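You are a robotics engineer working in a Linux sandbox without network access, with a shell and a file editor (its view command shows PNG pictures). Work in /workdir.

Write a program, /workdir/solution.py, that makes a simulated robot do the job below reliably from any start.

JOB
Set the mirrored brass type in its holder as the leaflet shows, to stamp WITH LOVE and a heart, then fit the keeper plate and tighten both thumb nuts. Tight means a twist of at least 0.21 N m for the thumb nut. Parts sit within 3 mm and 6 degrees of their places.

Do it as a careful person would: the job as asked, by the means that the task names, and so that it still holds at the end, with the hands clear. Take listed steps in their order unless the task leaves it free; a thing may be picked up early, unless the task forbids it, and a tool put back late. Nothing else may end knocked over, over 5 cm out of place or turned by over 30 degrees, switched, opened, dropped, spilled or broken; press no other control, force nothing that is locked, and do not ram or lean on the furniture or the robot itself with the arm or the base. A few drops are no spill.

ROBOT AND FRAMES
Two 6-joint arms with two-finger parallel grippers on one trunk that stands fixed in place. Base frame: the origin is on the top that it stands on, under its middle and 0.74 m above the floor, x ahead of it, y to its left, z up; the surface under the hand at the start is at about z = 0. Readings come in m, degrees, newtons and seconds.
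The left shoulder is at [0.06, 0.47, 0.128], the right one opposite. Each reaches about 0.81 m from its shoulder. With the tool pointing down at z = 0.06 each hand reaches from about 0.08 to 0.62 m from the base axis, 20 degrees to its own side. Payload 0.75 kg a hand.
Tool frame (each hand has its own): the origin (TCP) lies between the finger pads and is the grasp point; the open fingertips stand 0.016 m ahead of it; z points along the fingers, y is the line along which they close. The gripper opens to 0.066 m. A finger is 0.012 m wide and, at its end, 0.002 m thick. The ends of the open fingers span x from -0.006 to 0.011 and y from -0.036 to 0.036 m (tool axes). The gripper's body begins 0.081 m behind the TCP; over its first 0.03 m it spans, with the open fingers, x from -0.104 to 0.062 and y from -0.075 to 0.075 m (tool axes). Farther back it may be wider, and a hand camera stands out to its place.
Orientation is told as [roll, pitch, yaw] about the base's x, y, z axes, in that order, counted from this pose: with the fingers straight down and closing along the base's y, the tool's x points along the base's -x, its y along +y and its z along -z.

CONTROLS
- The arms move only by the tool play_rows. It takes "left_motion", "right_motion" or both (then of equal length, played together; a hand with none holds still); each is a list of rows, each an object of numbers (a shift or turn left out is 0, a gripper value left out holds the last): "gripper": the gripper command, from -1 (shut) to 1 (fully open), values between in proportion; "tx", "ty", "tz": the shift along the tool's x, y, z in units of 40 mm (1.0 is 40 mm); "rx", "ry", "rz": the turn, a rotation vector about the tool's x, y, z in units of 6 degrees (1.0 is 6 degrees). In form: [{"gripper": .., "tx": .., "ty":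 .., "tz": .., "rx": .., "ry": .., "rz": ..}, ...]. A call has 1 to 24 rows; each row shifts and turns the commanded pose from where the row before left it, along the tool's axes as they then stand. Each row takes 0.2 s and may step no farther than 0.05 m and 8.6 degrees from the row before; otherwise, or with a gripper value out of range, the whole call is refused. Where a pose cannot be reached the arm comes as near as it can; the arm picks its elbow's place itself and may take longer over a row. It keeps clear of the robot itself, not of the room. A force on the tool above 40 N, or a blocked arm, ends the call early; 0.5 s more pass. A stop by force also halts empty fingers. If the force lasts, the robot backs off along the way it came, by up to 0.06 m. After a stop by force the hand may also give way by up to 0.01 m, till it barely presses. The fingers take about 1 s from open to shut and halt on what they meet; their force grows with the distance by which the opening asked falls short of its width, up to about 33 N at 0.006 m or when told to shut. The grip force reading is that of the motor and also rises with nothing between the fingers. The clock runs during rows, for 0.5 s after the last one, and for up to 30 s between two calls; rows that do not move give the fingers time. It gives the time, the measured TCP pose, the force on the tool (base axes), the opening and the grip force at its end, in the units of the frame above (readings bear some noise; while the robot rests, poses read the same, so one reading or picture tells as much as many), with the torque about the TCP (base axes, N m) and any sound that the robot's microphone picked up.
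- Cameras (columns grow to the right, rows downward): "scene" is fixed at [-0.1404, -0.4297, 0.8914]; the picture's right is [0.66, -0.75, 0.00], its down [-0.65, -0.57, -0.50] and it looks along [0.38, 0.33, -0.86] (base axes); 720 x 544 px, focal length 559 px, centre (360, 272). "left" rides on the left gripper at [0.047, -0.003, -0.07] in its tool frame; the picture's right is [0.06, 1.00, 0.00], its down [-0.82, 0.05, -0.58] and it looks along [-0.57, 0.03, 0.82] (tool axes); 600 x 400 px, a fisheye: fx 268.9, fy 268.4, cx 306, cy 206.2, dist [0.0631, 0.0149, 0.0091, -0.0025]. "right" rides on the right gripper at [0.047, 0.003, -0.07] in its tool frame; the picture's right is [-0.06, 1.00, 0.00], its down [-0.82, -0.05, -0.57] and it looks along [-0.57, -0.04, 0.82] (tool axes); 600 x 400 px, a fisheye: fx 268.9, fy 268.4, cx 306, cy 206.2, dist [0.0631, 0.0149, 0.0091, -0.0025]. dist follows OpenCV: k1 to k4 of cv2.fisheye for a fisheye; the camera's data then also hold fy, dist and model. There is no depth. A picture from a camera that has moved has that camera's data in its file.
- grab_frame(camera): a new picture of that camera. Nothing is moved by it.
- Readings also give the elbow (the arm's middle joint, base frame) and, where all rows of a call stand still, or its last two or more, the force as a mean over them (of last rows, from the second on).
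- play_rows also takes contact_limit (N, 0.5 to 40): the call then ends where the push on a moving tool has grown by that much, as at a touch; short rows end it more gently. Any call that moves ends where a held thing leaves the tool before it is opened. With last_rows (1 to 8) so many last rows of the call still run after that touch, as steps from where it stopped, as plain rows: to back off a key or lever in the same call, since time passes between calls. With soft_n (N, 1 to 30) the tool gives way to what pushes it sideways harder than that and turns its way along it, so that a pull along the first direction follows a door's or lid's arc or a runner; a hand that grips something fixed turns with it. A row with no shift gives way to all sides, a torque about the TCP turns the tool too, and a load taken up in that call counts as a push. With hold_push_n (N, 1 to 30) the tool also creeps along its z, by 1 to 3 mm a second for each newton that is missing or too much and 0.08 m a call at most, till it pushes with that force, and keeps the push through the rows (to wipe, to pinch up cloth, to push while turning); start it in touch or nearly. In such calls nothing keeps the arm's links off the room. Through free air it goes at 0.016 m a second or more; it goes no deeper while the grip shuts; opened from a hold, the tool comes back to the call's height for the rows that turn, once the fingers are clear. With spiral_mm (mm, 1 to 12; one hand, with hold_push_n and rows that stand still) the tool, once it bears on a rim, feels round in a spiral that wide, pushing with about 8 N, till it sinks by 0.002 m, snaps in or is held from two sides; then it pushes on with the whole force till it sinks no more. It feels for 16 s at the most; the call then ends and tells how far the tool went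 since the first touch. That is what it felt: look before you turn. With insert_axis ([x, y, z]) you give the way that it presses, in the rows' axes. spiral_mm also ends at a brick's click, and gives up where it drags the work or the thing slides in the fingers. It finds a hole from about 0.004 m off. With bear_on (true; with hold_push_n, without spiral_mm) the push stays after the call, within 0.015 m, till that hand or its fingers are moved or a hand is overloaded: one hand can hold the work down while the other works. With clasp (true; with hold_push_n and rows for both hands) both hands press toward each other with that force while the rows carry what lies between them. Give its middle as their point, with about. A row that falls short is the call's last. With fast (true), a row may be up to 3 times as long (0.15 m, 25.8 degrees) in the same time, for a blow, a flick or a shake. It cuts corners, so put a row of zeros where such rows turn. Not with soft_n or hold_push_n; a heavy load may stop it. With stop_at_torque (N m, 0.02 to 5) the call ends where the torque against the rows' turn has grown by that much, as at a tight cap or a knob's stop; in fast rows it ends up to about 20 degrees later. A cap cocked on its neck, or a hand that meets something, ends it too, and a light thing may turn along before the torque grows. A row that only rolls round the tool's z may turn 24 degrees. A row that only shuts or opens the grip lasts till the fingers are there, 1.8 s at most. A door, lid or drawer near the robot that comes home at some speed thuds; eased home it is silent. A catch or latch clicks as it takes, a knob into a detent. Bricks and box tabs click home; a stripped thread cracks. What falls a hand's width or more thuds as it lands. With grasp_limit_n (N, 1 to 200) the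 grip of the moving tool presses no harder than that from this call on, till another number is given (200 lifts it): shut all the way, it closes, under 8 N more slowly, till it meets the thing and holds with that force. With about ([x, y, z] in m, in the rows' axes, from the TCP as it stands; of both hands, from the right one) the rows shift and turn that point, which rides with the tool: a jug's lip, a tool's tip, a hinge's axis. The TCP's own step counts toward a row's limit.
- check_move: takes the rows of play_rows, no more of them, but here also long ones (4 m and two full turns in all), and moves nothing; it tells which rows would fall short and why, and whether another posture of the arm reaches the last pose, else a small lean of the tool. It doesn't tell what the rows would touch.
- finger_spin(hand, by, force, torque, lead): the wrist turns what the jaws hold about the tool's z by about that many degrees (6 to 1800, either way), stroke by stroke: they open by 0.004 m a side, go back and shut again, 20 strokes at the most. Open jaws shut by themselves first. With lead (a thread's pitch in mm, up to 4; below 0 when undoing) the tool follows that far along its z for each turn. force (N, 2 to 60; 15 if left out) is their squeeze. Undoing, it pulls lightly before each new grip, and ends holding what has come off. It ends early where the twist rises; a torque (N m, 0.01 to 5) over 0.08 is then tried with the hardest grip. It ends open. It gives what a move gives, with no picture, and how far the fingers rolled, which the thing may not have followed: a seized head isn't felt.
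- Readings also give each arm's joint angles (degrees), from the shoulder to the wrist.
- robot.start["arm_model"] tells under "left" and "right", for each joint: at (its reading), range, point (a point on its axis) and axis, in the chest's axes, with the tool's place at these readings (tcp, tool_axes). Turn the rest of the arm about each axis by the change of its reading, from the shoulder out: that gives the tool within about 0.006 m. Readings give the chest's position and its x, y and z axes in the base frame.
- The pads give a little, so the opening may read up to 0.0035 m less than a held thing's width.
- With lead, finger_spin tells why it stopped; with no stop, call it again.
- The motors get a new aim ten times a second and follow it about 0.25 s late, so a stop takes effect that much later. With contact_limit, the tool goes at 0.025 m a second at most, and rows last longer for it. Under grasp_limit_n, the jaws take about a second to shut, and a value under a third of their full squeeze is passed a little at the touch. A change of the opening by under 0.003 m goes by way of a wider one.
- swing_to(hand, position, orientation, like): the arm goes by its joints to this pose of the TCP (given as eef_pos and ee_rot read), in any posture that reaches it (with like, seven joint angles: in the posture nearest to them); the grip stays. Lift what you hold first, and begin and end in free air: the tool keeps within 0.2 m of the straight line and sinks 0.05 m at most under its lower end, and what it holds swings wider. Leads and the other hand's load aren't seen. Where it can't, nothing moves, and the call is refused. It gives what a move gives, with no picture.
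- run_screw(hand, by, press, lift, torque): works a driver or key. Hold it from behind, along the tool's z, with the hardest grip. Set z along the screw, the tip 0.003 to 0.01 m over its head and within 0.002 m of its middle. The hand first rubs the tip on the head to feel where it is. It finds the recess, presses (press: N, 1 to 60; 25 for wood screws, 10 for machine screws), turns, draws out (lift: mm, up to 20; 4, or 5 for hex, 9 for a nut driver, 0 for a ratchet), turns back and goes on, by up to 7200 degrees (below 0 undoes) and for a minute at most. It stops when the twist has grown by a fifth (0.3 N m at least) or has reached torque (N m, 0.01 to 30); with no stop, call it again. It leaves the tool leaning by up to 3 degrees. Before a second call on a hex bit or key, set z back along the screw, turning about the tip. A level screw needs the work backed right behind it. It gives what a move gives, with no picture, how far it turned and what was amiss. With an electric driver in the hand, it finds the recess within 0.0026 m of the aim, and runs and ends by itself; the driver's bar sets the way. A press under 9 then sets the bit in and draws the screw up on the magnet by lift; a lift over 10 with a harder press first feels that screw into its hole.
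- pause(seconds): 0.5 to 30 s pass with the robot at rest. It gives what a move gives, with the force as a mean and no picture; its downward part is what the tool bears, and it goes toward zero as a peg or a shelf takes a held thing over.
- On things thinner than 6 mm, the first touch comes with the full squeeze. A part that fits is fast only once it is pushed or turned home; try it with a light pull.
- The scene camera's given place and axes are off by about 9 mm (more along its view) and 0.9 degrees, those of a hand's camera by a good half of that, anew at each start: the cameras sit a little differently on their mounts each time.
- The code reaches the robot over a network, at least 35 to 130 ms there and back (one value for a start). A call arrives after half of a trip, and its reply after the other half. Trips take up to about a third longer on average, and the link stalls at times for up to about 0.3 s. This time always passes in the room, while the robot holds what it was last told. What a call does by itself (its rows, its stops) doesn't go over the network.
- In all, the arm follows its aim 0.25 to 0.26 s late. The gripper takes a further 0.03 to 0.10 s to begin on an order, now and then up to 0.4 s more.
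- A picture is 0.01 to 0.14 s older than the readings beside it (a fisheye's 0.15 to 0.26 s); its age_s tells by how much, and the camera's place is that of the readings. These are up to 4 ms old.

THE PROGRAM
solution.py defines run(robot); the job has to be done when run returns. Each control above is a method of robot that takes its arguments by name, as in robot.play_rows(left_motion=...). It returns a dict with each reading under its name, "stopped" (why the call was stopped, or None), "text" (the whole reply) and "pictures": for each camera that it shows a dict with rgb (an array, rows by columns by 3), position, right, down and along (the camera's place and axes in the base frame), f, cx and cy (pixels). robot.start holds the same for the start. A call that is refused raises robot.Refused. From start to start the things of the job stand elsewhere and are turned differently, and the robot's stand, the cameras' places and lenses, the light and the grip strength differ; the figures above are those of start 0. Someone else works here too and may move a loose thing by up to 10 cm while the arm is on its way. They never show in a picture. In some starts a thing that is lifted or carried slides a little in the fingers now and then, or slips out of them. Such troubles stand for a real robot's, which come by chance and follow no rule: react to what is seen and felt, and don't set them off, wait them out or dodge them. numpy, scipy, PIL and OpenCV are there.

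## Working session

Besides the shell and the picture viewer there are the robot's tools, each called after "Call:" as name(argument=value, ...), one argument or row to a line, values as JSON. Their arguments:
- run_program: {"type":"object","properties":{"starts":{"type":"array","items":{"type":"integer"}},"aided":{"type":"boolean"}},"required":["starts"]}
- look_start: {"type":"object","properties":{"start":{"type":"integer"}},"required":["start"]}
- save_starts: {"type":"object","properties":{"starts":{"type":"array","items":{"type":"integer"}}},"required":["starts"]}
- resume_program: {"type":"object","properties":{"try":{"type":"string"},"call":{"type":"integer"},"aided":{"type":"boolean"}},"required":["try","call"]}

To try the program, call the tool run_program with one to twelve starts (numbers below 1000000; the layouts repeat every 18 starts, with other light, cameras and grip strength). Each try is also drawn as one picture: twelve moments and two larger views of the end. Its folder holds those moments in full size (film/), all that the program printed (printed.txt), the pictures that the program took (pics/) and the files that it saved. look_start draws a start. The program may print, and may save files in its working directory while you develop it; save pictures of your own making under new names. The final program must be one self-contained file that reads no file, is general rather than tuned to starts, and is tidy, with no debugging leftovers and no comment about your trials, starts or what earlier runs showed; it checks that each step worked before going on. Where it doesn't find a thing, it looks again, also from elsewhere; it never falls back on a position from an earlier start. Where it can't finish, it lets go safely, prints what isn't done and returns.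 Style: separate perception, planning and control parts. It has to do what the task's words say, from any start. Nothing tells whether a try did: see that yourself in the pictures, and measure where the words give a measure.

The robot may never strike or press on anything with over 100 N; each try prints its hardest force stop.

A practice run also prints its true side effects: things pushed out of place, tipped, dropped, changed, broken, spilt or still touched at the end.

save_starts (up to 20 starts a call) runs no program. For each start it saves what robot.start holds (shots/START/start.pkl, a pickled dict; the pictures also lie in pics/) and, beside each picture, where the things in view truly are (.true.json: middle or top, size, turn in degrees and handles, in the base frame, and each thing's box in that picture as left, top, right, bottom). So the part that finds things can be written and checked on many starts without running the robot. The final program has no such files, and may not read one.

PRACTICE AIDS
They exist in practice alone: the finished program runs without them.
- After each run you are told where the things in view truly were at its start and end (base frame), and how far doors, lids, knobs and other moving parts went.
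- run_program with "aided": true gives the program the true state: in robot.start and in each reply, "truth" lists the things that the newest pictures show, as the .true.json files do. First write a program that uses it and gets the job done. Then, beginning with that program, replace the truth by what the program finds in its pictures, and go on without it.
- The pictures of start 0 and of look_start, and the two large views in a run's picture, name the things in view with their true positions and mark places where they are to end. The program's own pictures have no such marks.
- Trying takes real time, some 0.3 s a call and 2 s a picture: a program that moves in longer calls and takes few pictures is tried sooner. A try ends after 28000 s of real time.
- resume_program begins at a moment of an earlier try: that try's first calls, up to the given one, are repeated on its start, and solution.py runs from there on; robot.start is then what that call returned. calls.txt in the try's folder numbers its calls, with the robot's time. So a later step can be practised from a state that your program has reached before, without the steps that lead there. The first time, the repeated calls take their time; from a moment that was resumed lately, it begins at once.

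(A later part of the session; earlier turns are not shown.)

```bash
cd /workdir; cat src/a_geometry.py src/b_models.py
```

```text
"""Set mirrored brass type in its holder, fit the keeper plate and tighten both thumb nuts.

The file has five parts: geometry, the models of the things, perception, planning and control;
the job itself follows at the end. Lengths are in metres, angles in radians, poses are 4x4
matrices. The world frame has the table top at z = 0 and lies close to the robot's base frame.
"""
import copy
import itertools
import math

import cv2
import numpy as np

MM = 1e-3
DEG = math.pi / 180
UP = np.array([0.0, 0.0, 1.0])


class Setback(Exception):
    """A step did not work as planned."""


# ======================================================================================
# Geometry
# ======================================================================================

def rot_x(angle):
    c, s = math.cos(angle), math.sin(angle)
    return np.array([[1, 0, 0], [0, c, -s], [0, s, c]])


def rot_y(angle):
    c, s = math.cos(angle), math.sin(angle)
    return np.array([[c, 0, s], [0, 1, 0], [-s, 0, c]])


def rot_z(angle):
    c, s = math.cos(angle), math.sin(angle)
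    return np.array([[c, -s, 0], [s, c, 0], [0, 0, 1]])


def rotation(vector):
    return cv2.Rodrigues(np.asarray(vector, float))[0]


def rotation_vector(matrix):
    return cv2.Rodrigues(np.ascontiguousarray(matrix[:3, :3]))[0].ravel()


def pose(matrix=None, place=(0, 0, 0)):
    result = np.eye(4)
    if matrix is not None:
        result[:3, :3] = matrix
    result[:3, 3] = place
    return result


def shift(x, y, z):
    return pose(None, (x, y, z))


def raised(frame, height):
    return shift(0, 0, height) @ frame


def inverse(frame):
    return pose(frame[:3, :3].T, -frame[:3, :3].T @ frame[:3, 3])


def apply(frame, points):
    return np.asarray(points) @ frame[:3, :3].T + frame[:3, 3]


def step_pose(step):
    """The pose that a small step (shift, rotation vector) stands for."""
    return pose(rotation(step[3:6]), step[:3])


def step_between(first, second):
    """The step, in the axes of the first pose, that leads to the second."""
    change = inverse(first) @ second
    return np.concatenate([change[:3, 3], rotation_vector(change)])


def adjoint(frame):
    """Matrix that carries a small step from the axes of a frame to those of its parent."""
    matrix, (x, y, z) = frame[:3, :3], frame[:3, 3]
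    result = np.zeros((6, 6))
    result[:3, :3] = result[3:, 3:] = matrix
    result[:3, 3:] = np.array([[0, -z, y], [z, 0, -x], [-y, x, 0]]) @ matrix
    return result


def cross(a, b):
    return a[..., [1, 2, 0]] * b[..., [2, 0, 1]] - a[..., [2, 0, 1]] * b[..., [1, 2, 0]]


def length(vectors):
    return np.sqrt((np.asarray(vectors) ** 2).sum(-1))


def unit(vectors):
    return vectors / (length(vectors)[..., None] + 1e-12)


def wrap(angle):
    return (angle + math.pi) % (2 * math.pi) - math.pi


def heading(vector):
    return math.atan2(vector[1], vector[0])


def tilt_of(vector):
    """Angle between a unit vector and the vertical."""
    return math.acos(np.clip(vector[2], -1, 1))


def stiffness(*spreads):
    """Information matrix of independent values with these standard deviations."""
    return np.diag(1 / np.concatenate([np.atleast_1d(s) for s in spreads]) ** 2)


TOOL_DOWN = np.diag([-1.0, 1.0, -1.0])


def tool_pose(place, yaw=0.0, pitch=0.0, roll=0.0):
    """A tool pose from the angles in which the robot tells orientations."""
    return pose(rot_z(yaw) @ rot_y(pitch) @ rot_x(roll) @ TOOL_DOWN, place)


class Linkage:
    """The six-joint arm as its motors see it: waist, shoulder, elbow and a spherical wrist."""

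    def __init__(self, start, hand):
        model = start["arm_model"][hand]
        chest = pose(np.array(start["chest axes"]).T, start["chest position"])
        points, tcp = apply(chest, model["point"]), apply(chest, model["tcp"])
        self.shoulder = points[1]
        self.links = length(np.diff([points[1], points[3], points[5], tcp], axis=0))
        self.limits = np.array(model["range"])[[0, 1, 3, 4, 5, 6]] * DEG
        self.limits[1] += 11.2 * DEG  # the upper arm is cranked by this angle
        self.limits[2] = 14 * DEG, 160 * DEG
        self.limits[4, 0] = 18 * DEG  # keeps the wrist out of its singular posture

    def chain(self, joints):
        """Tool pose, and a point and the direction of each joint's axis."""
        waist = rot_z(joints[0])
        elbow = self.shoulder + self.links[0] * (waist @ rot_y(joints[1]))[:, 2]
        forearm = waist @ rot_y(joints[1] + joints[2]) @ rot_z(joints[3])
        wrist = elbow + self.links[1] * forearm[:, 2]
        tool = forearm @ rot_y(joints[4]) @ rot_z(joints[5])
        points = np.array([self.shoulder, self.shoulder, elbow, wrist, wrist, wrist])
        axes = np.array([UP, waist[:, 1], waist[:, 1], forearm[:, 2], forearm[:, 1], tool[:, 2]])
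        return pose(tool, wrist + self.links[2] * tool[:, 2]), points, axes

    def forward(self, joints):
        return self.chain(joints)[0]

    def jacobian(self, joints):
        """Step of the tool, in its own axes, for a turn of each joint."""
        tool, points, axes = self.chain(joints)
        return np.hstack([cross(axes, tool[:3, 3] - points) @ tool[:3, :3], axes @ tool[:3, :3]]).T

    def solve(self, tool):
        """Joint angles for a tool pose; beyond the reach the arm is given as stretched."""
        upper, fore, hand = self.links
        offset = tool[:3, 3] - hand * tool[:3, 2] - self.shoulder
        waist = heading(offset)
        cosine = (offset @ offset - upper ** 2 - fore ** 2) / (2 * upper * fore)
        elbow = math.acos(min(1.0, max(-1.0, cosine)))
        lift = (math.atan2(math.hypot(offset[0], offset[1]), offset[2])
                - math.atan2(fore * math.sin(elbow), upper + fore * math.cos(elbow)))
        wrist = (rot_z(waist) @ rot_y(lift + elbow)).T @ tool[:3, :3]
        return np.array([waist, lift, elbow, heading(wrist[:, 2]), tilt_of(wrist[:, 2]),
                         math.atan2(wrist[2, 1], -wrist[2, 0])])

    def margin(self, joints):
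        """Angle that is left to the nearest joint limit."""
        return float(np.minimum(joints - self.limits[:, 0], self.limits[:, 1] - joints).min())


# ======================================================================================
# Models of the things
# ======================================================================================

GLYPH_TOP = 34 * MM  # height of a letter's face over the underside of its block
CORNERS = np.array(list(itertools.product((False, True), repeat=3)))


def box(half_x, half_y, bottom, top, x=0.0, y=0.0):
    """Lower and upper corner of a box whose measures are given in millimetres."""
    return np.array([[x - half_x, y - half_y, bottom], [x + half_x, y + half_y, top]]) * MM


def frame_boxes(half_x, half_y, inner_x, inner_y, bottom, top):
    """Four boxes round a rectangular opening."""
    sides = [box((half_x - inner_x) / 2, half_y, bottom, top, x=s * (half_x + inner_x) / 2)
             for s in (-1, 1)]
    ends = [box(inner_x, (half_y - inner_y) / 2, bottom, top, y=s * (half_y + inner_y) / 2)
            for s in (-1, 1)]
    return sides + ends


def box_distance(points, boxes):
    """Distance of each point from each box (the last axis); negative inside."""
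    points = np.asarray(points)[..., None, :]
    beyond = np.maximum(boxes[:, 0] - points, points - boxes[:, 1])
    return length(np.maximum(beyond, 0)) + np.minimum(beyond.max(-1), 0)


def warmth(colours):
    """High on wood and brass, low on steel and on the black keeper."""
    return (colours[..., 0] - colours[..., 2]) / (colours.sum(-1) + 30)


def redness(colours):
    """High on wood, low on the green mats."""
    return (colours[..., 0] - colours[..., 1]) / (colours.sum(-1) + 30)


def yellowness(colours):
    """Far higher on brass than on anything else."""
    return np.log((0.3 * colours[..., 0] + 0.7 * colours[..., 1] + 12) / (colours[..., 2] + 12))


def brightness(colours):
    return np.log(colours.mean(-1) + 30)


class Shape:
    """A thing made of boxes, with points along its edges.

    The cue is a measure of colour that rises where a ray leaves the thing's outline. Sides of
    steel mirror the table, so that only the edges of upper faces serve for a fine fit. A black
    top does not count as part of the outline.
    """

    def __init__(self, boxes, spacing, cue, mirrors=True, black_top=False):
        self.boxes, self.cue, self.mirrors, self.black_top = np.array(boxes), cue, mirrors, black_top
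        self.height = self.boxes[:, 1, 2].max()
        self.solid = self.boxes.copy()
        self.solid[-1, 1, 2] = GLYPH_TOP if black_top else self.solid[-1, 1, 2]
        points, tangents, upper = [], [], []
        for corners in self.boxes:
            for axis, first, second in itertools.product(range(3), (0, 1), (0, 1)):
                size = corners[1, axis] - corners[0, axis]
                count = round(size / spacing)
                share = np.empty((count, 3))
                share[:, axis] = (np.arange(count) + 0.5) / max(count, 1)
                share[:, (axis + 1) % 3], share[:, (axis + 2) % 3] = first, second
                points.append(corners[0] + share * (corners[1] - corners[0]))
                tangents.append(np.tile(np.eye(3)[axis], (count, 1)))
                upper.append(share[:, 2] == 1)
        self.points, self.tangents = np.vstack(points), np.vstack(tangents)
        self.upper = np.concatenate(upper)

    def corners(self, grow=0.0):
        """The eight corners of each box; every second one is an upper corner."""
        return np.where(CORNERS, self.boxes[:, 1:] + grow, self.boxes[:, :1] - grow)

    def cast(self, origin, rays):
        """Distance at which each ray meets the thing (inf if never) and the face that it meets.

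        A face is told by its axis, or by 3 if it is the black top.
        """
        spans = (self.boxes - origin) / (rays[:, None, None] + 1e-12)
        entries = np.minimum(spans[:, :, 0], spans[:, :, 1])
        enter, leave = entries.max(-1), np.maximum(spans[:, :, 0], spans[:, :, 1]).min(-1)
        enter = np.where((enter < leave) & (enter > 0), enter, np.inf)
        index, first = np.arange(len(rays)), enter.argmin(1)
        far, face = enter[index, first], entries[index, first].argmax(-1)
        if self.black_top:
            face[(face == 2) & (first == len(self.boxes) - 1) & (rays[:, 2] < 0)] = 3
        return far, face

    def outline(self, picture, where, fine):
        """The edges to be seen: points, pixels, outward normals and which are on the outline."""
        view = inverse(picture.camera) @ where
        eye = inverse(view)[:3, 3]
        pixels = picture.lens.project(apply(view, self.points))
        along = picture.lens.project(apply(view, self.points + 1e-4 * self.tangents)) - pixels
        keep = np.flatnonzero(picture.shows(pixels) & (length(along) > 0.02)
                              & (self.upper | (not (fine and self.mirrors))))
        offsets = self.points[keep] - eye
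        keep = keep[self.cast(eye, unit(offsets))[0] > length(offsets) - 2e-4]
        pixels, normals = pixels[keep], unit(along[keep])[:, ::-1] * [-1, 1]
        (far_a, face_a), (far_b, face_b) = (
            self.cast(eye, picture.lens.rays(pixels + s * normals) @ view[:3, :3]) for s in (1, -1))
        hit_a, hit_b = np.isfinite(far_a) & (face_a < 3), np.isfinite(far_b) & (face_b < 3)
        normals[hit_a & ~hit_b] *= -1
        jump = np.abs(np.where(hit_a, far_a, 0) - np.where(hit_b, far_b, 0)) > 4 * MM
        edge = (hit_a ^ hit_b) | (hit_a & hit_b & ((face_a != face_b) | jump))
        return self.points[keep][edge], pixels[edge], normals[edge], (hit_a ^ hit_b)[edge]


# The board, the keeper and the holder have their length along y and their underside at z = 0.
BOARD = box(120, 310, 0, 8)
MATS = Shape([box(82.5, 67.5, 8.29, 8.3, x=-22.5, y=s * 232.5) for s in (-1, 1)], 8 * MM, redness)
KEEPER = Shape(frame_boxes(21, 128, 9, 73, 0, 5), 8 * MM, warmth)
KEEPER_REST = shift(20 * MM, 0, 20 * MM)  # where the keeper lies on the board
HOLDER = Shape([box(27.7, 134.8, 0, 13.3)] + frame_boxes(22, 128.1, 11.8, 73.4, 13.3, 21.7), 8 * MM, warmth)
RESTS = [box(33, 6, 8, 20, x=20, y=s * 88) for s in (-1, 1)]
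STUDS = [box(3, 3, 22, 38, y=s * 112) for s in (-1, 1)]
SLOT_HALF = 73 * MM
SLOT_FLOOR, RAIL_TOP, STUD_TOP, STUD_OFFSET = 14 * MM, 22 * MM, 38 * MM, 112 * MM
# The leaflet stands on its lower edge, which runs along y, and leans away from the robot.
LEAFLET = Shape([box(0.1, 210, 0, 297)], 10 * MM, warmth, mirrors=False)
LEAFLET_LEAN = pose(rot_y(27 * DEG))

# A block has its axes like the holder's when it is set; it is a foot with a narrower shank.
FOOT_HALF, SHANK_HALF, BLOCK_HALF, FOOT_TOP = 10 * MM, 8 * MM, 7 * MM, 7 * MM
LETTER, BLANK = (Shape([box(9.85, 6.88, 0, 7.2), box(7.85, 6.88, 7.2, top)], 2 * MM,
                       lambda colours: -0.15 * yellowness(colours), False, top > 30)
                 for top in (30.7, 25.7))
ROW = ["W", "I", "T", "H", "blank", "L", "O", "V", "E", "heart"]  # from right to left
SYMMETRIC = {"I", "H", "O", "S", "N", "blank"}
PITCH = 14.3 * MM
NUT = Shape([box(14, 6, 0, 13), box(6, 14, 0, 13), box(10.5, 10.5, 0, 13)], 5 * MM,
            lambda colours: np.maximum(warmth(colours), -0.02 - redness(colours)))
NUT_RADIUS, NUT_BORE = 13.7 * MM, 3.7 * MM


def arc(x, y, half_x, half_y, first, last):
    angles = np.linspace(first, last, 16) * DEG
    return list(zip(x + half_x * np.cos(angles), y + half_y * np.sin(angles)))


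# The middle lines of the letters as they print, in millimetres.
STROKES = {
    "W": [[(-4.9, 6), (-2.7, -6), (0, 5.5), (2.7, -6), (4.9, 6)]],
    "I": [[(0, -6), (0, 6)]],
    "T": [[(0, -6), (0, 5)], [(-4.2, 5.2), (4.2, 5.2)]],
    "H": [[(-3.9, -6), (-3.9, 6)], [(3.9, -6), (3.9, 6)], [(-3.9, 0.1), (3.9, 0.1)]],
    "L": [[(-3.3, 6), (-3.3, -5.2), (3.6, -5.2)]],
    "O": [arc(0, 0, 4.6, 5.1, 0, 180) + arc(0, 0, 4.6, 5.1, 180, 360)],
    "V": [[(-4.4, 6), (0, -6), (4.4, 6)]],
    "E": [[(3.8, 5.2), (-3.7, 5.2), (-3.7, -5.2), (4, -5.2)], [(-3.7, 0.1), (3.2, 0.1)]],
    "heart": [[(0, -3.7)] + arc(2.8, 2.2, 2.1, 2.0, -45, 170) + arc(-2.8, 2.2, 2.1, 2.0, 10, 225)],
    "S": [arc(0, 2.6, 3.5, 2.5, 20, 255) + arc(0, -2.5, 3.9, 2.6, 80, -165)],
    "N": [[(-4, -6), (-4, 6), (-3.4, 6), (3.4, -6), (4, -6), (4, 6)]],
    "A": [[(-4.6, -6), (0, 6), (4.6, -6)], [(-3, -2), (3, -2)]],
}


class Glyph:
    """A mirrored letter on its block: a small picture of it, and points along its rim."""

    CELL = 0.4 * MM

    def __init__(self, name):
        fine = np.zeros((164, 164), np.uint8)
        lines = [np.round(np.array(line) * 10 + 81.5).astype(np.int32) for line in STROKES[name]]
        cv2.polylines(fine, lines, False, 1, 24)
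        if name == "heart":
            cv2.fillPoly(fine, lines, 1)
        fine[:22] = fine[-22:] = 0
        soft = cv2.GaussianBlur(fine.astype(np.float32), None, 5)
        self.image = cv2.resize(soft, (41, 41), interpolation=cv2.INTER_AREA)[4:-4, 4:-4]
        rim = np.vstack(cv2.findContours(fine, cv2.RETR_LIST, cv2.CHAIN_APPROX_NONE)[0])[::12, 0, ::-1]
        slope = np.stack(np.gradient(soft), -1)[rim[:, 0], rim[:, 1]]
        self.points = np.column_stack([(rim - 81.5) * 0.1 * MM, np.full(len(rim), GLYPH_TOP)])
        self.normals = np.column_stack([-unit(slope), np.zeros(len(rim))])


GLYPHS = {name: Glyph(name) for name in STROKES}

# Straight edges of a finger in the tool frame; y counts outward from the finger's tip.
FINGER_EDGES = np.array([[(-21.8, 5.6, -40), (-1.4, 0, 16)], [(-1.4, 0, 16), (8.4, 0, 16)],
                         [(8.4, 1.9, 16), (15.6, 17.5, -20)]]) * MM
FINGER_COVER = np.array([(-37, 9, -80), (-2.4, -1, 17), (9.5, -1, 17), (9.5, 3, 17), (18, 19, -18),
                         (21, 21, -27), (21, 45, -31), (14, 70, -65)]) * MM


def finger_points():
    """Points on the skin of a finger; y counts outward from its tip."""
    points = []
    for z in 16, 12.5, 9, 5, 0, -6, -13, -20, -27, -32, -42, -55:
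        back = 16 - z
        far, near = -1.4 - 0.364 * back, min(8.4 + 0.2 * back, 20)
        inner, outer = 0.1 * back, np.interp(back, (0, 36, 43, 48), (1.9, 17.5, 22, 42))
        points += [(x, y, z) for x in np.linspace(far, near, 4) for y in (inner, outer)]
        points += [(x, y, z) for x in (far, near) for y in np.linspace(inner, outer, 4)[1:3] if back > 10]
    return np.array(points) * MM


FINGER = finger_points()
# Balls (middle and radius) that hold the two cameras, the rail and the motor of the gripper.
PALM = np.array([(x, y, z, 12) for x, z in ((53, -72), (53, -95), (35, -72)) for y in (-10, 10)]
                + [(x, y, z, 15) for x, z in ((-92, -103), (-92, -125), (-65, -100)) for y in (-12, 12)]
                + [(0, y, -98, 22) for y in (-60, -30, 0, 30, 60)]
                + [(0, 0, z, 42) for z in (-130, -165, -200)]) * MM
POST_FOOT = [box(50, 28, 0, 50), box(28, 50, 0, 50), box(38, 38, 0, 100)]
POST, POST_LEAN = [box(26, 26, 0, 700)], pose(rot_y(-16 * DEG), (0, 0, 0.08))
ARM_FOOT = [box(102, 45, 0, 22), box(45, 102, 0, 22), box(78, 78, 0, 22), box(62, 62, 0, 150),
            box(60, 60, 0, 80, x=-140)]
```

```bash
cd /workdir; cat src/c_vision.py src/d_calibrate.py
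```

```text
# ======================================================================================
# Perception: pictures and edges
# ======================================================================================

class Lens:
    """A fisheye lens."""

    def __init__(self, data):
        self.focal = np.array([data["f"], data["fy"]])
        self.centre = np.array([data["cx"], data["cy"]])
        self.dist = data["dist"]
        self.angles = np.linspace(0, 1.5, 600)
        self.radii = self.bend(self.angles)

    def bend(self, angle):
        square, (k1, k2, k3, k4) = angle * angle, self.dist
        return angle * (1 + square * (k1 + square * (k2 + square * (k3 + square * k4))))

    def project(self, points):
        radius = np.hypot(points[..., 0], points[..., 1]) + 1e-12
        scale = self.bend(np.minimum(np.arctan2(radius, points[..., 2]), 1.5)) / radius
        return self.centre + self.focal * points[..., :2] * scale[..., None]

    def rays(self, pixels):
        flat = (pixels - self.centre) / self.focal
        radius = length(flat)[..., None] + 1e-12
        angle = np.interp(radius, self.radii, self.angles)
        return np.concatenate([flat * np.sin(angle) / radius, np.cos(angle)], -1)


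class Picture:
    """A hand camera's picture, with the state of the arm in which it was taken."""

    def __init__(self, rgb, eye, joints, opening):
        self.rgb, self.eye, self.lens = np.ascontiguousarray(rgb), eye, eye.lens
        self.joints, self.opening = joints, opening
        self.camera = eye.camera(joints)
        self.clear = np.ones(rgb.shape[:2], np.uint8)
        self.light = np.percentile(rgb[20:200:8, 60:540:8].mean(-1), 70)

    def cover_fingers(self):
        """Marks what the fingers and the rim of the lens hide."""
        self.clear[:] = 0
        cv2.circle(self.clear, tuple(int(v) for v in self.lens.centre), 325, 1, -1)
        self.clear[:4] = self.clear[-4:] = self.clear[:, :4] = self.clear[:, -4:] = 0
        share = np.linspace(0, 1, 5)[:, None, None]
        rim = (FINGER_COVER[:-1] * (1 - share) + FINGER_COVER[1:] * share).swapaxes(0, 1)
        for side in (-1, 1):
            points = (rim.reshape(-1, 3) + [0, self.opening / 2, 0]) * [1, side, 1]
            pixels = self.lens.project(apply(inverse(self.eye.mount), points))
            corner = [[self.lens.centre[0] + side * 600, 600], [pixels[0, 0], 600]]
            cv2.fillPoly(self.clear, [np.round(np.vstack([pixels, corner])).astype(np.int32)], 0)

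    def without(self, things):
        """A copy of the picture in which these things are covered."""
        picture = copy.copy(self)
        picture.clear = self.clear.copy()
        for thing in things:
            for corners in self.project(apply(thing.pose, thing.shape.corners(0.8 * MM))):
                cv2.fillConvexPoly(picture.clear, cv2.convexHull(np.round(corners).astype(np.int32)), 0)
        return picture

    def project(self, points):
        return self.lens.project((points - self.camera[:3, 3]) @ self.camera[:3, :3])

    def rays(self, pixels):
        return self.lens.rays(pixels) @ self.camera[:3, :3].T

    def shows(self, pixels):
        height, width = self.clear.shape
        return self.clear[np.clip(pixels[..., 1] + 0.5, 0, height - 1).astype(int),
                          np.clip(pixels[..., 0] + 0.5, 0, width - 1).astype(int)] > 0

    def sample(self, pixels):
        """Colours at a two-dimensional array of pixels."""
        return cv2.remap(self.rgb, pixels.astype(np.float32), None, cv2.INTER_LINEAR,
                         borderMode=cv2.BORDER_REPLICATE).astype(np.float32)


def peaks(steps, values):
    """Place and height of the highest inner peak of each row; the height is 0 without a peak."""
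    rows, best = np.arange(len(values)), values[:, 1:-1].argmax(1) + 1
    before, top, after = (values[rows, best + k] for k in (-1, 0, 1))
    fine = np.clip(0.5 * (before - after) / np.minimum(before - 2 * top + after, -1e-9), -1, 1)
    return (steps[best] + fine * (steps[1] - steps[0]),
            np.where((top >= before) & (top >= after), top, 0))


def seek_edges(picture, pixels, normals, reach, cue):
    """Looks along each normal for an edge: its offset in pixels and whether one was found."""
    steps = np.arange(-reach - 1.5, reach + 1.6, 0.5)
    lines = pixels[:, None] + steps[:, None] * normals[:, None]
    along = 1.2 * normals[:, None, ::-1] * [1, -1]
    colours = (picture.sample(lines - along) + picture.sample(lines)
               + picture.sample(lines + along)) / 3
    change, steps = length(colours[:, 4:] - colours[:, :-4]), steps[2:-2]
    if cue is None:
        offsets, strength = peaks(steps, change)
        return offsets, strength > 12
    value = cue(colours)
    rough, rise = peaks(steps, (value[:, 4:] - value[:, :-4]) * (1 - 0.3 * (steps / reach) ** 2))
    offsets, strength = peaks(steps, change * (np.abs(steps - rough[:, None]) < 1.6))
    return np.where(strength > 0, offsets, rough), rise > 0.025


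class Marks:
    """Edge points of a thing, each with the plane through the camera in which it was seen."""

    def __init__(self, picture, points, pixels, normals, reach, cue, weight=1.0):
        self.picture, self.sought = picture, len(points)
        self.points, self.planes, self.weight = points, points, weight
        if len(points):
            offsets, found = seek_edges(picture, pixels, normals, reach, cue)
            pixels = pixels + offsets[:, None] * normals
            found &= picture.shows(pixels)
            pixels, along = pixels[found], normals[found, ::-1] * [1, -1]
            self.points = points[found]
            self.planes = unit(cross(picture.lens.rays(pixels), picture.lens.rays(pixels + along)))

    def errors(self, where):
        """Misses in pixels, and how they change with a step of the thing in its own axes."""
        view = inverse(self.picture.camera) @ where
        seen = apply(view, self.points)
        planes = self.planes * (self.picture.lens.focal[0] / length(seen))[:, None]
        own = planes @ view[:3, :3]
        return (planes * seen).sum(1), np.hstack([own, cross(self.points, own)])

    def equations(self, where, scale):
        """Robustly weighted normal equations for a step of the thing."""
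        errors, slopes = self.errors(where)
        weighted = slopes.T * (self.weight / (1 + (errors / scale) ** 2) ** 2 / scale ** 2)
        return weighted @ slopes, weighted @ errors

    def hits(self, where, within=1.0):
        return int((np.abs(self.errors(where)[0]) < within).sum())


def mark_shape(picture, shape, where, reach):
    """Seeks the outline of a shape, and its inner edges too once the pose is nearly right."""
    points, pixels, normals, outer = shape.outline(picture, where, reach <= 3 or shape is MATS)
    marks = [Marks(picture, points[outer], pixels[outer], normals[outer], reach, shape.cue)]
    if reach <= 3 and not outer.all():
        marks.append(Marks(picture, points[~outer], pixels[~outer], normals[~outer], 2.5, None, 0.5))
    return marks


def fit_edges(mark, where, reaches, trust):
    """Moves a thing onto its edges; gives its pose and the share of the edge points that fit.

    mark(pose, reach) gives the Marks; trust is the information matrix of the first pose.
    """
    first, marks = where, []
    for reach in reaches:
        marks = mark(where, reach)
        for _ in range(4):
            matrix, vector = trust.copy(), trust @ step_between(first, where)
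            for group in marks:
                more = group.equations(where, max(reach / 4, 0.6))
                matrix, vector = matrix + more[0], vector + more[1]
            where = where @ step_pose(-np.linalg.solve(matrix, vector))
    return where, sum(m.hits(where) for m in marks) / max(sum(m.sought for m in marks), 20)


def fit_shape(pictures, shape, where, reaches, trust):
    return fit_edges(lambda now, reach: [m for p in pictures for m in mark_shape(p, shape, now, reach)],
                     where, reaches, trust)


def ground_grid(x_range, y_range, height, cell):
    xs, ys = (np.arange(*span, cell, dtype=np.float32) for span in (x_range, y_range))
    return np.stack(np.broadcast_arrays(xs[:, None], ys[None], np.float32(height)), -1)


# ======================================================================================
# Perception: where the hands truly are
# ======================================================================================

class Eye:
    """The true pose of a hand and of its camera as a function of the joint readings.

    The unknowns are a step of the arm's foot, an offset of each joint, a step of the tool
    on the wrist and the camera's mount on the tool.
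    """

    TRUST = stiffness([3 * MM] * 3, [0.7 * DEG] * 3, [3 * DEG] * 6, [1.5 * MM] * 3, [0.3 * DEG] * 3)

    def __init__(self, linkage, data, tool):
        self.linkage, self.lens = linkage, Lens(data)
        axes = np.array([data["right"], data["down"], data["along"]]).T
        self.mount = inverse(tool) @ pose(rotation(rotation_vector(axes)), data["position"])
        self.foot = pose(None, linkage.shoulder)
        self.wood = 0.2  # yellowness of the table in this camera
        self.set(np.zeros(18))

    def set(self, values):
        self.values, self.offsets = values, values[6:12]
        self.base = self.foot @ step_pose(values[:6]) @ inverse(self.foot)
        self.flange = step_pose(values[12:])

    def tool(self, joints):
        return self.base @ self.linkage.forward(joints + self.offsets) @ self.flange

    def camera(self, joints):
        return self.tool(joints) @ self.mount

    def joints(self, tool):
        """The joint readings at which the tool truly has this pose."""
        return self.linkage.solve(inverse(self.base) @ tool @ inverse(self.flange)) - self.offsets

    def slopes(self, joints):
        """Step of the camera, in its own axes, for a change of each unknown."""
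        to_camera = adjoint(inverse(self.mount))
        return np.hstack([adjoint(inverse(self.camera(joints)) @ self.foot),
                          to_camera @ self.linkage.jacobian(joints + self.offsets), to_camera])

    def fit_mount(self, pictures):
        """Finds the camera's place on the tool from the outline of the fingers."""
        def mark(tool, reach):
            marks = []
            for picture, side in itertools.product(pictures, (-1, 1)):
                edges = (FINGER_EDGES + [0, picture.opening / 2, 0]) * [1, side, 1]
                shares = np.linspace(0.1, 0.88, 10), np.linspace(0.25, 0.75, 4), np.linspace(0.1, 0.88, 10)
                points, ahead = (np.vstack([a + (s[:, None] + more) * (b - a) for (a, b), s in zip(edges, shares)])
                                 for more in (0, 0.01))
                pixels = picture.project(apply(tool, points))
                normals = unit(picture.project(apply(tool, ahead)) - pixels)[:, ::-1] * [side, -side]
                marks.append(Marks(picture, points, pixels, normals, reach,
                                   lambda colours: 0.1 * brightness(colours)))
            return marks

        for picture in pictures:
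            picture.camera, picture.clear[:] = np.eye(4), 1
        tool, share = fit_edges(mark, inverse(self.mount), (36, 24, 12, 5, 3),
                                stiffness([5 * MM] * 3, [0.3 * DEG] * 3))
        self.mount = inverse(tool)
        return share


def footprint(boxes, yaw, cell, half, grow=0.0):
    """Top view of boxes as a 0/1 picture whose rows run along x, centred on the origin."""
    rows, columns = (round(h / cell) for h in half)
    canvas = np.zeros((2 * rows + 1, 2 * columns + 1), np.float32)
    for low, high in boxes:
        low, high = low[:2] - grow, high[:2] + grow
        corners = np.array([low, (low[0], high[1]), high, (high[0], low[1])]) @ rot_z(yaw)[:2, :2].T
        corners = (corners / cell + [rows, columns])[:, ::-1]
        cv2.fillConvexPoly(canvas, np.round(corners * 16).astype(np.int32), 1.0, shift=4)
    return canvas


def match_footprint(votes, grid, boxes, yaws, half, band):
    """Best planar pose of a footprint on a map that is positive on the thing, negative off it."""
    cell, best = float(grid[1, 0, 0] - grid[0, 0, 0]), (-np.inf, None)
    for yaw in yaws:
        inner = footprint(boxes, yaw, cell, half)
        template = 2 * inner - footprint(boxes, yaw, cell, half, band)
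        scores = cv2.matchTemplate(votes, template / np.abs(template).sum(), cv2.TM_CCORR)
        row, column = np.unravel_index(scores.argmax(), scores.shape)
        if scores[row, column] > best[0]:
            x, y, _ = grid[row + inner.shape[0] // 2, column + inner.shape[1] // 2]
            best = float(scores[row, column]), pose(rot_z(yaw), (x, y, 0))
    return best


def vote_map(pictures, grid, judge):
    """Mean of a judgement of colours, from -1 to 1, over the pictures that show each grid point."""
    total, count = 0, 0
    for picture in pictures:
        pixels = picture.project(grid)
        shown = picture.shows(pixels)
        total, count = total + judge(picture.sample(pixels)) * shown, count + shown
    return (total / np.maximum(count, 1)).astype(np.float32)


def green_vote(colours):
    return np.clip((-0.07 - redness(colours)) / 0.02, -1, 1)


def grey_vote(colours):
    return np.minimum(np.clip((0.05 - warmth(colours)) / 0.02, -1, 1), -green_vote(colours))


def mark_mats(picture):
    """Finds the mats in a picture whose camera pose is still rough: their pose and Marks."""
    grid = ground_grid((0.0, 0.5), (-0.5, 0.5), 8 * MM, 5 * MM)
    _, board = match_footprint(vote_map([picture], grid, green_vote), grid, MATS.boxes,
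                               np.arange(-6, 7, 3) * DEG, (0.15, 0.34), 20 * MM)
    board, share = fit_shape([picture], MATS, board, (24, 12, 5),
                             stiffness([20 * MM] * 3, [3 * DEG] * 3))
    marks = mark_shape(picture, MATS, board, 3)[0]
    return (board, marks) if share > 0.6 and marks.hits(board) >= 40 else None


def find_bar(pictures, shape, board, height, skip=None):
    """Finds the holder or the keeper, both long and grey, anywhere in front of the leaflet."""
    x, y, _ = board[:3, 3]
    grid = ground_grid((x - 0.36, x + 0.27), (y - 0.36, y + 0.36), height + 8 * MM, 4 * MM)
    votes = vote_map(pictures, grid, grey_vote)
    votes[(grid[..., 0] > x + 0.14) & (votes > 0)] = 0
    if skip is not None:
        votes[(np.abs(apply(inverse(skip), grid)[..., :2]) < HOLDER.boxes[0, 1, :2]).all(-1)] = -0.5
    score, where = match_footprint(votes, grid, shape.boxes, np.arange(-60, 61, 3) * DEG,
                                   (0.14, 0.15), 8 * MM)
    where[2, 3] = height
    where, share = fit_shape(pictures, shape, where, (14, 8, 4, 3),
                             stiffness([8 * MM] * 3, [2 * DEG, 5 * DEG, 3 * DEG]))
    return where if score > 0.3 and share > 0.4 else None


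def adjust(eyes, poses, sightings, scales):
    """Fits the arms' unknowns and the poses of the things to all edges at once.

    poses maps names to poses, with "board" first; sightings are pairs of a name and Marks.
    Each picture may also stray a little from the arm's model.
    """
    pictures = list({id(m.picture): m.picture for _, m in sightings}.values())
    keys = [id(e) for e in eyes] + list(poses) + [id(p) for p in pictures]
    sizes = [18] * len(eyes) + [6] * (len(poses) + len(pictures))
    slot = {k: np.arange(end - size, end) for k, size, end in zip(keys, sizes, np.cumsum(sizes))}
    trust = np.zeros(sum(sizes))
    values = np.zeros(sum(sizes))
    for eye in eyes:
        trust[slot[id(eye)]], values[slot[id(eye)]] = np.diag(Eye.TRUST), eye.values
    for picture in pictures:
        trust[slot[id(picture)]] = np.diag(stiffness([0.2 * MM] * 3, [0.04 * DEG] * 3))
    loose = np.diag(stiffness([0.1] * 3, [1.0] * 3)).copy()
    for name in poses:
        trust[slot[name]] = loose
    trust[slot["board"][2:5]] = 1e12  # the board lies flat on the table
    first = dict(poses)
    for scale in scales:
        matrix, vector = np.diag(trust), trust * values
        slopes = {}
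        for picture in pictures:
            picture.camera = picture.eye.camera(picture.joints) @ step_pose(values[slot[id(picture)]])
            slopes[id(picture)] = np.hstack([picture.eye.slopes(picture.joints), np.eye(6)])
        for name, marks in sightings:
            picture = marks.picture
            local, pull = marks.equations(poses[name], scale)
            chain = np.hstack([np.eye(6), -adjoint(inverse(poses[name]) @ picture.camera)
                               @ slopes[id(picture)]])
            index = np.concatenate([slot[name], slot[id(picture.eye)], slot[id(picture)]])
            matrix[np.ix_(index, index)] += 0.2 * chain.T @ local @ chain
            vector[index] += 0.2 * chain.T @ pull
        values -= np.linalg.solve(matrix, vector)
        for eye in eyes:
            eye.set(values[slot[id(eye)]].copy())
        for name in poses:
            poses[name] = first[name] @ step_pose(values[slot[name]])
    for picture in pictures:
        picture.camera = picture.eye.camera(picture.joints) @ step_pose(values[slot[id(picture)]])


def calibrate(eyes, pictures):
    """Calibrates both arms on the mats, the holder and the keeper; gives their poses, or None."""
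    for eye in eyes:
        own = [p for p in pictures if p.eye is eye]
        if eye.fit_mount(own[:3]) < 0.6 and eye.fit_mount(own[3:6]) < 0.6:
            return None
        eye.wood = np.median([yellowness(p.rgb[20:180:8, 60:540:8].astype(float)) for p in own])
    for picture in pictures:
        picture.cover_fingers()
        picture.camera = picture.eye.camera(picture.joints)
    found = [f for f in map(mark_mats, pictures) if f]
    if any(sum(m.picture.eye is eye for _, m in found) < 3 for eye in eyes):
        return None
    poses = {"board": shift(*np.median([b[:2, 3] for b, _ in found], 0), 0)}
    adjust(eyes, poses, [("board", m) for _, m in found], (100, 50, 20, 8, 3, 1.5, 1))
    for picture in pictures:
        picture.camera = picture.eye.camera(picture.joints)
    clearest = [m.picture for _, m in found]
    poses["holder"] = find_bar(clearest, HOLDER, poses["board"], 8 * MM)
    if poses["holder"] is None:
        return None
    poses["keeper"] = find_bar(clearest, KEEPER, poses["board"], 20 * MM, poses["holder"])
    if poses["keeper"] is None:
        return None
    shapes = {"board": MATS, "holder": HOLDER, "keeper": KEEPER}
    for reach in (6, 3, 3):
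        sightings = [(name, marks) for picture in pictures for name, shape in shapes.items()
                     for marks in mark_shape(picture, shape, poses[name], reach)]
        adjust(eyes, poses, sightings, [max(reach / 4, 0.6)] * 3)
    return poses
```

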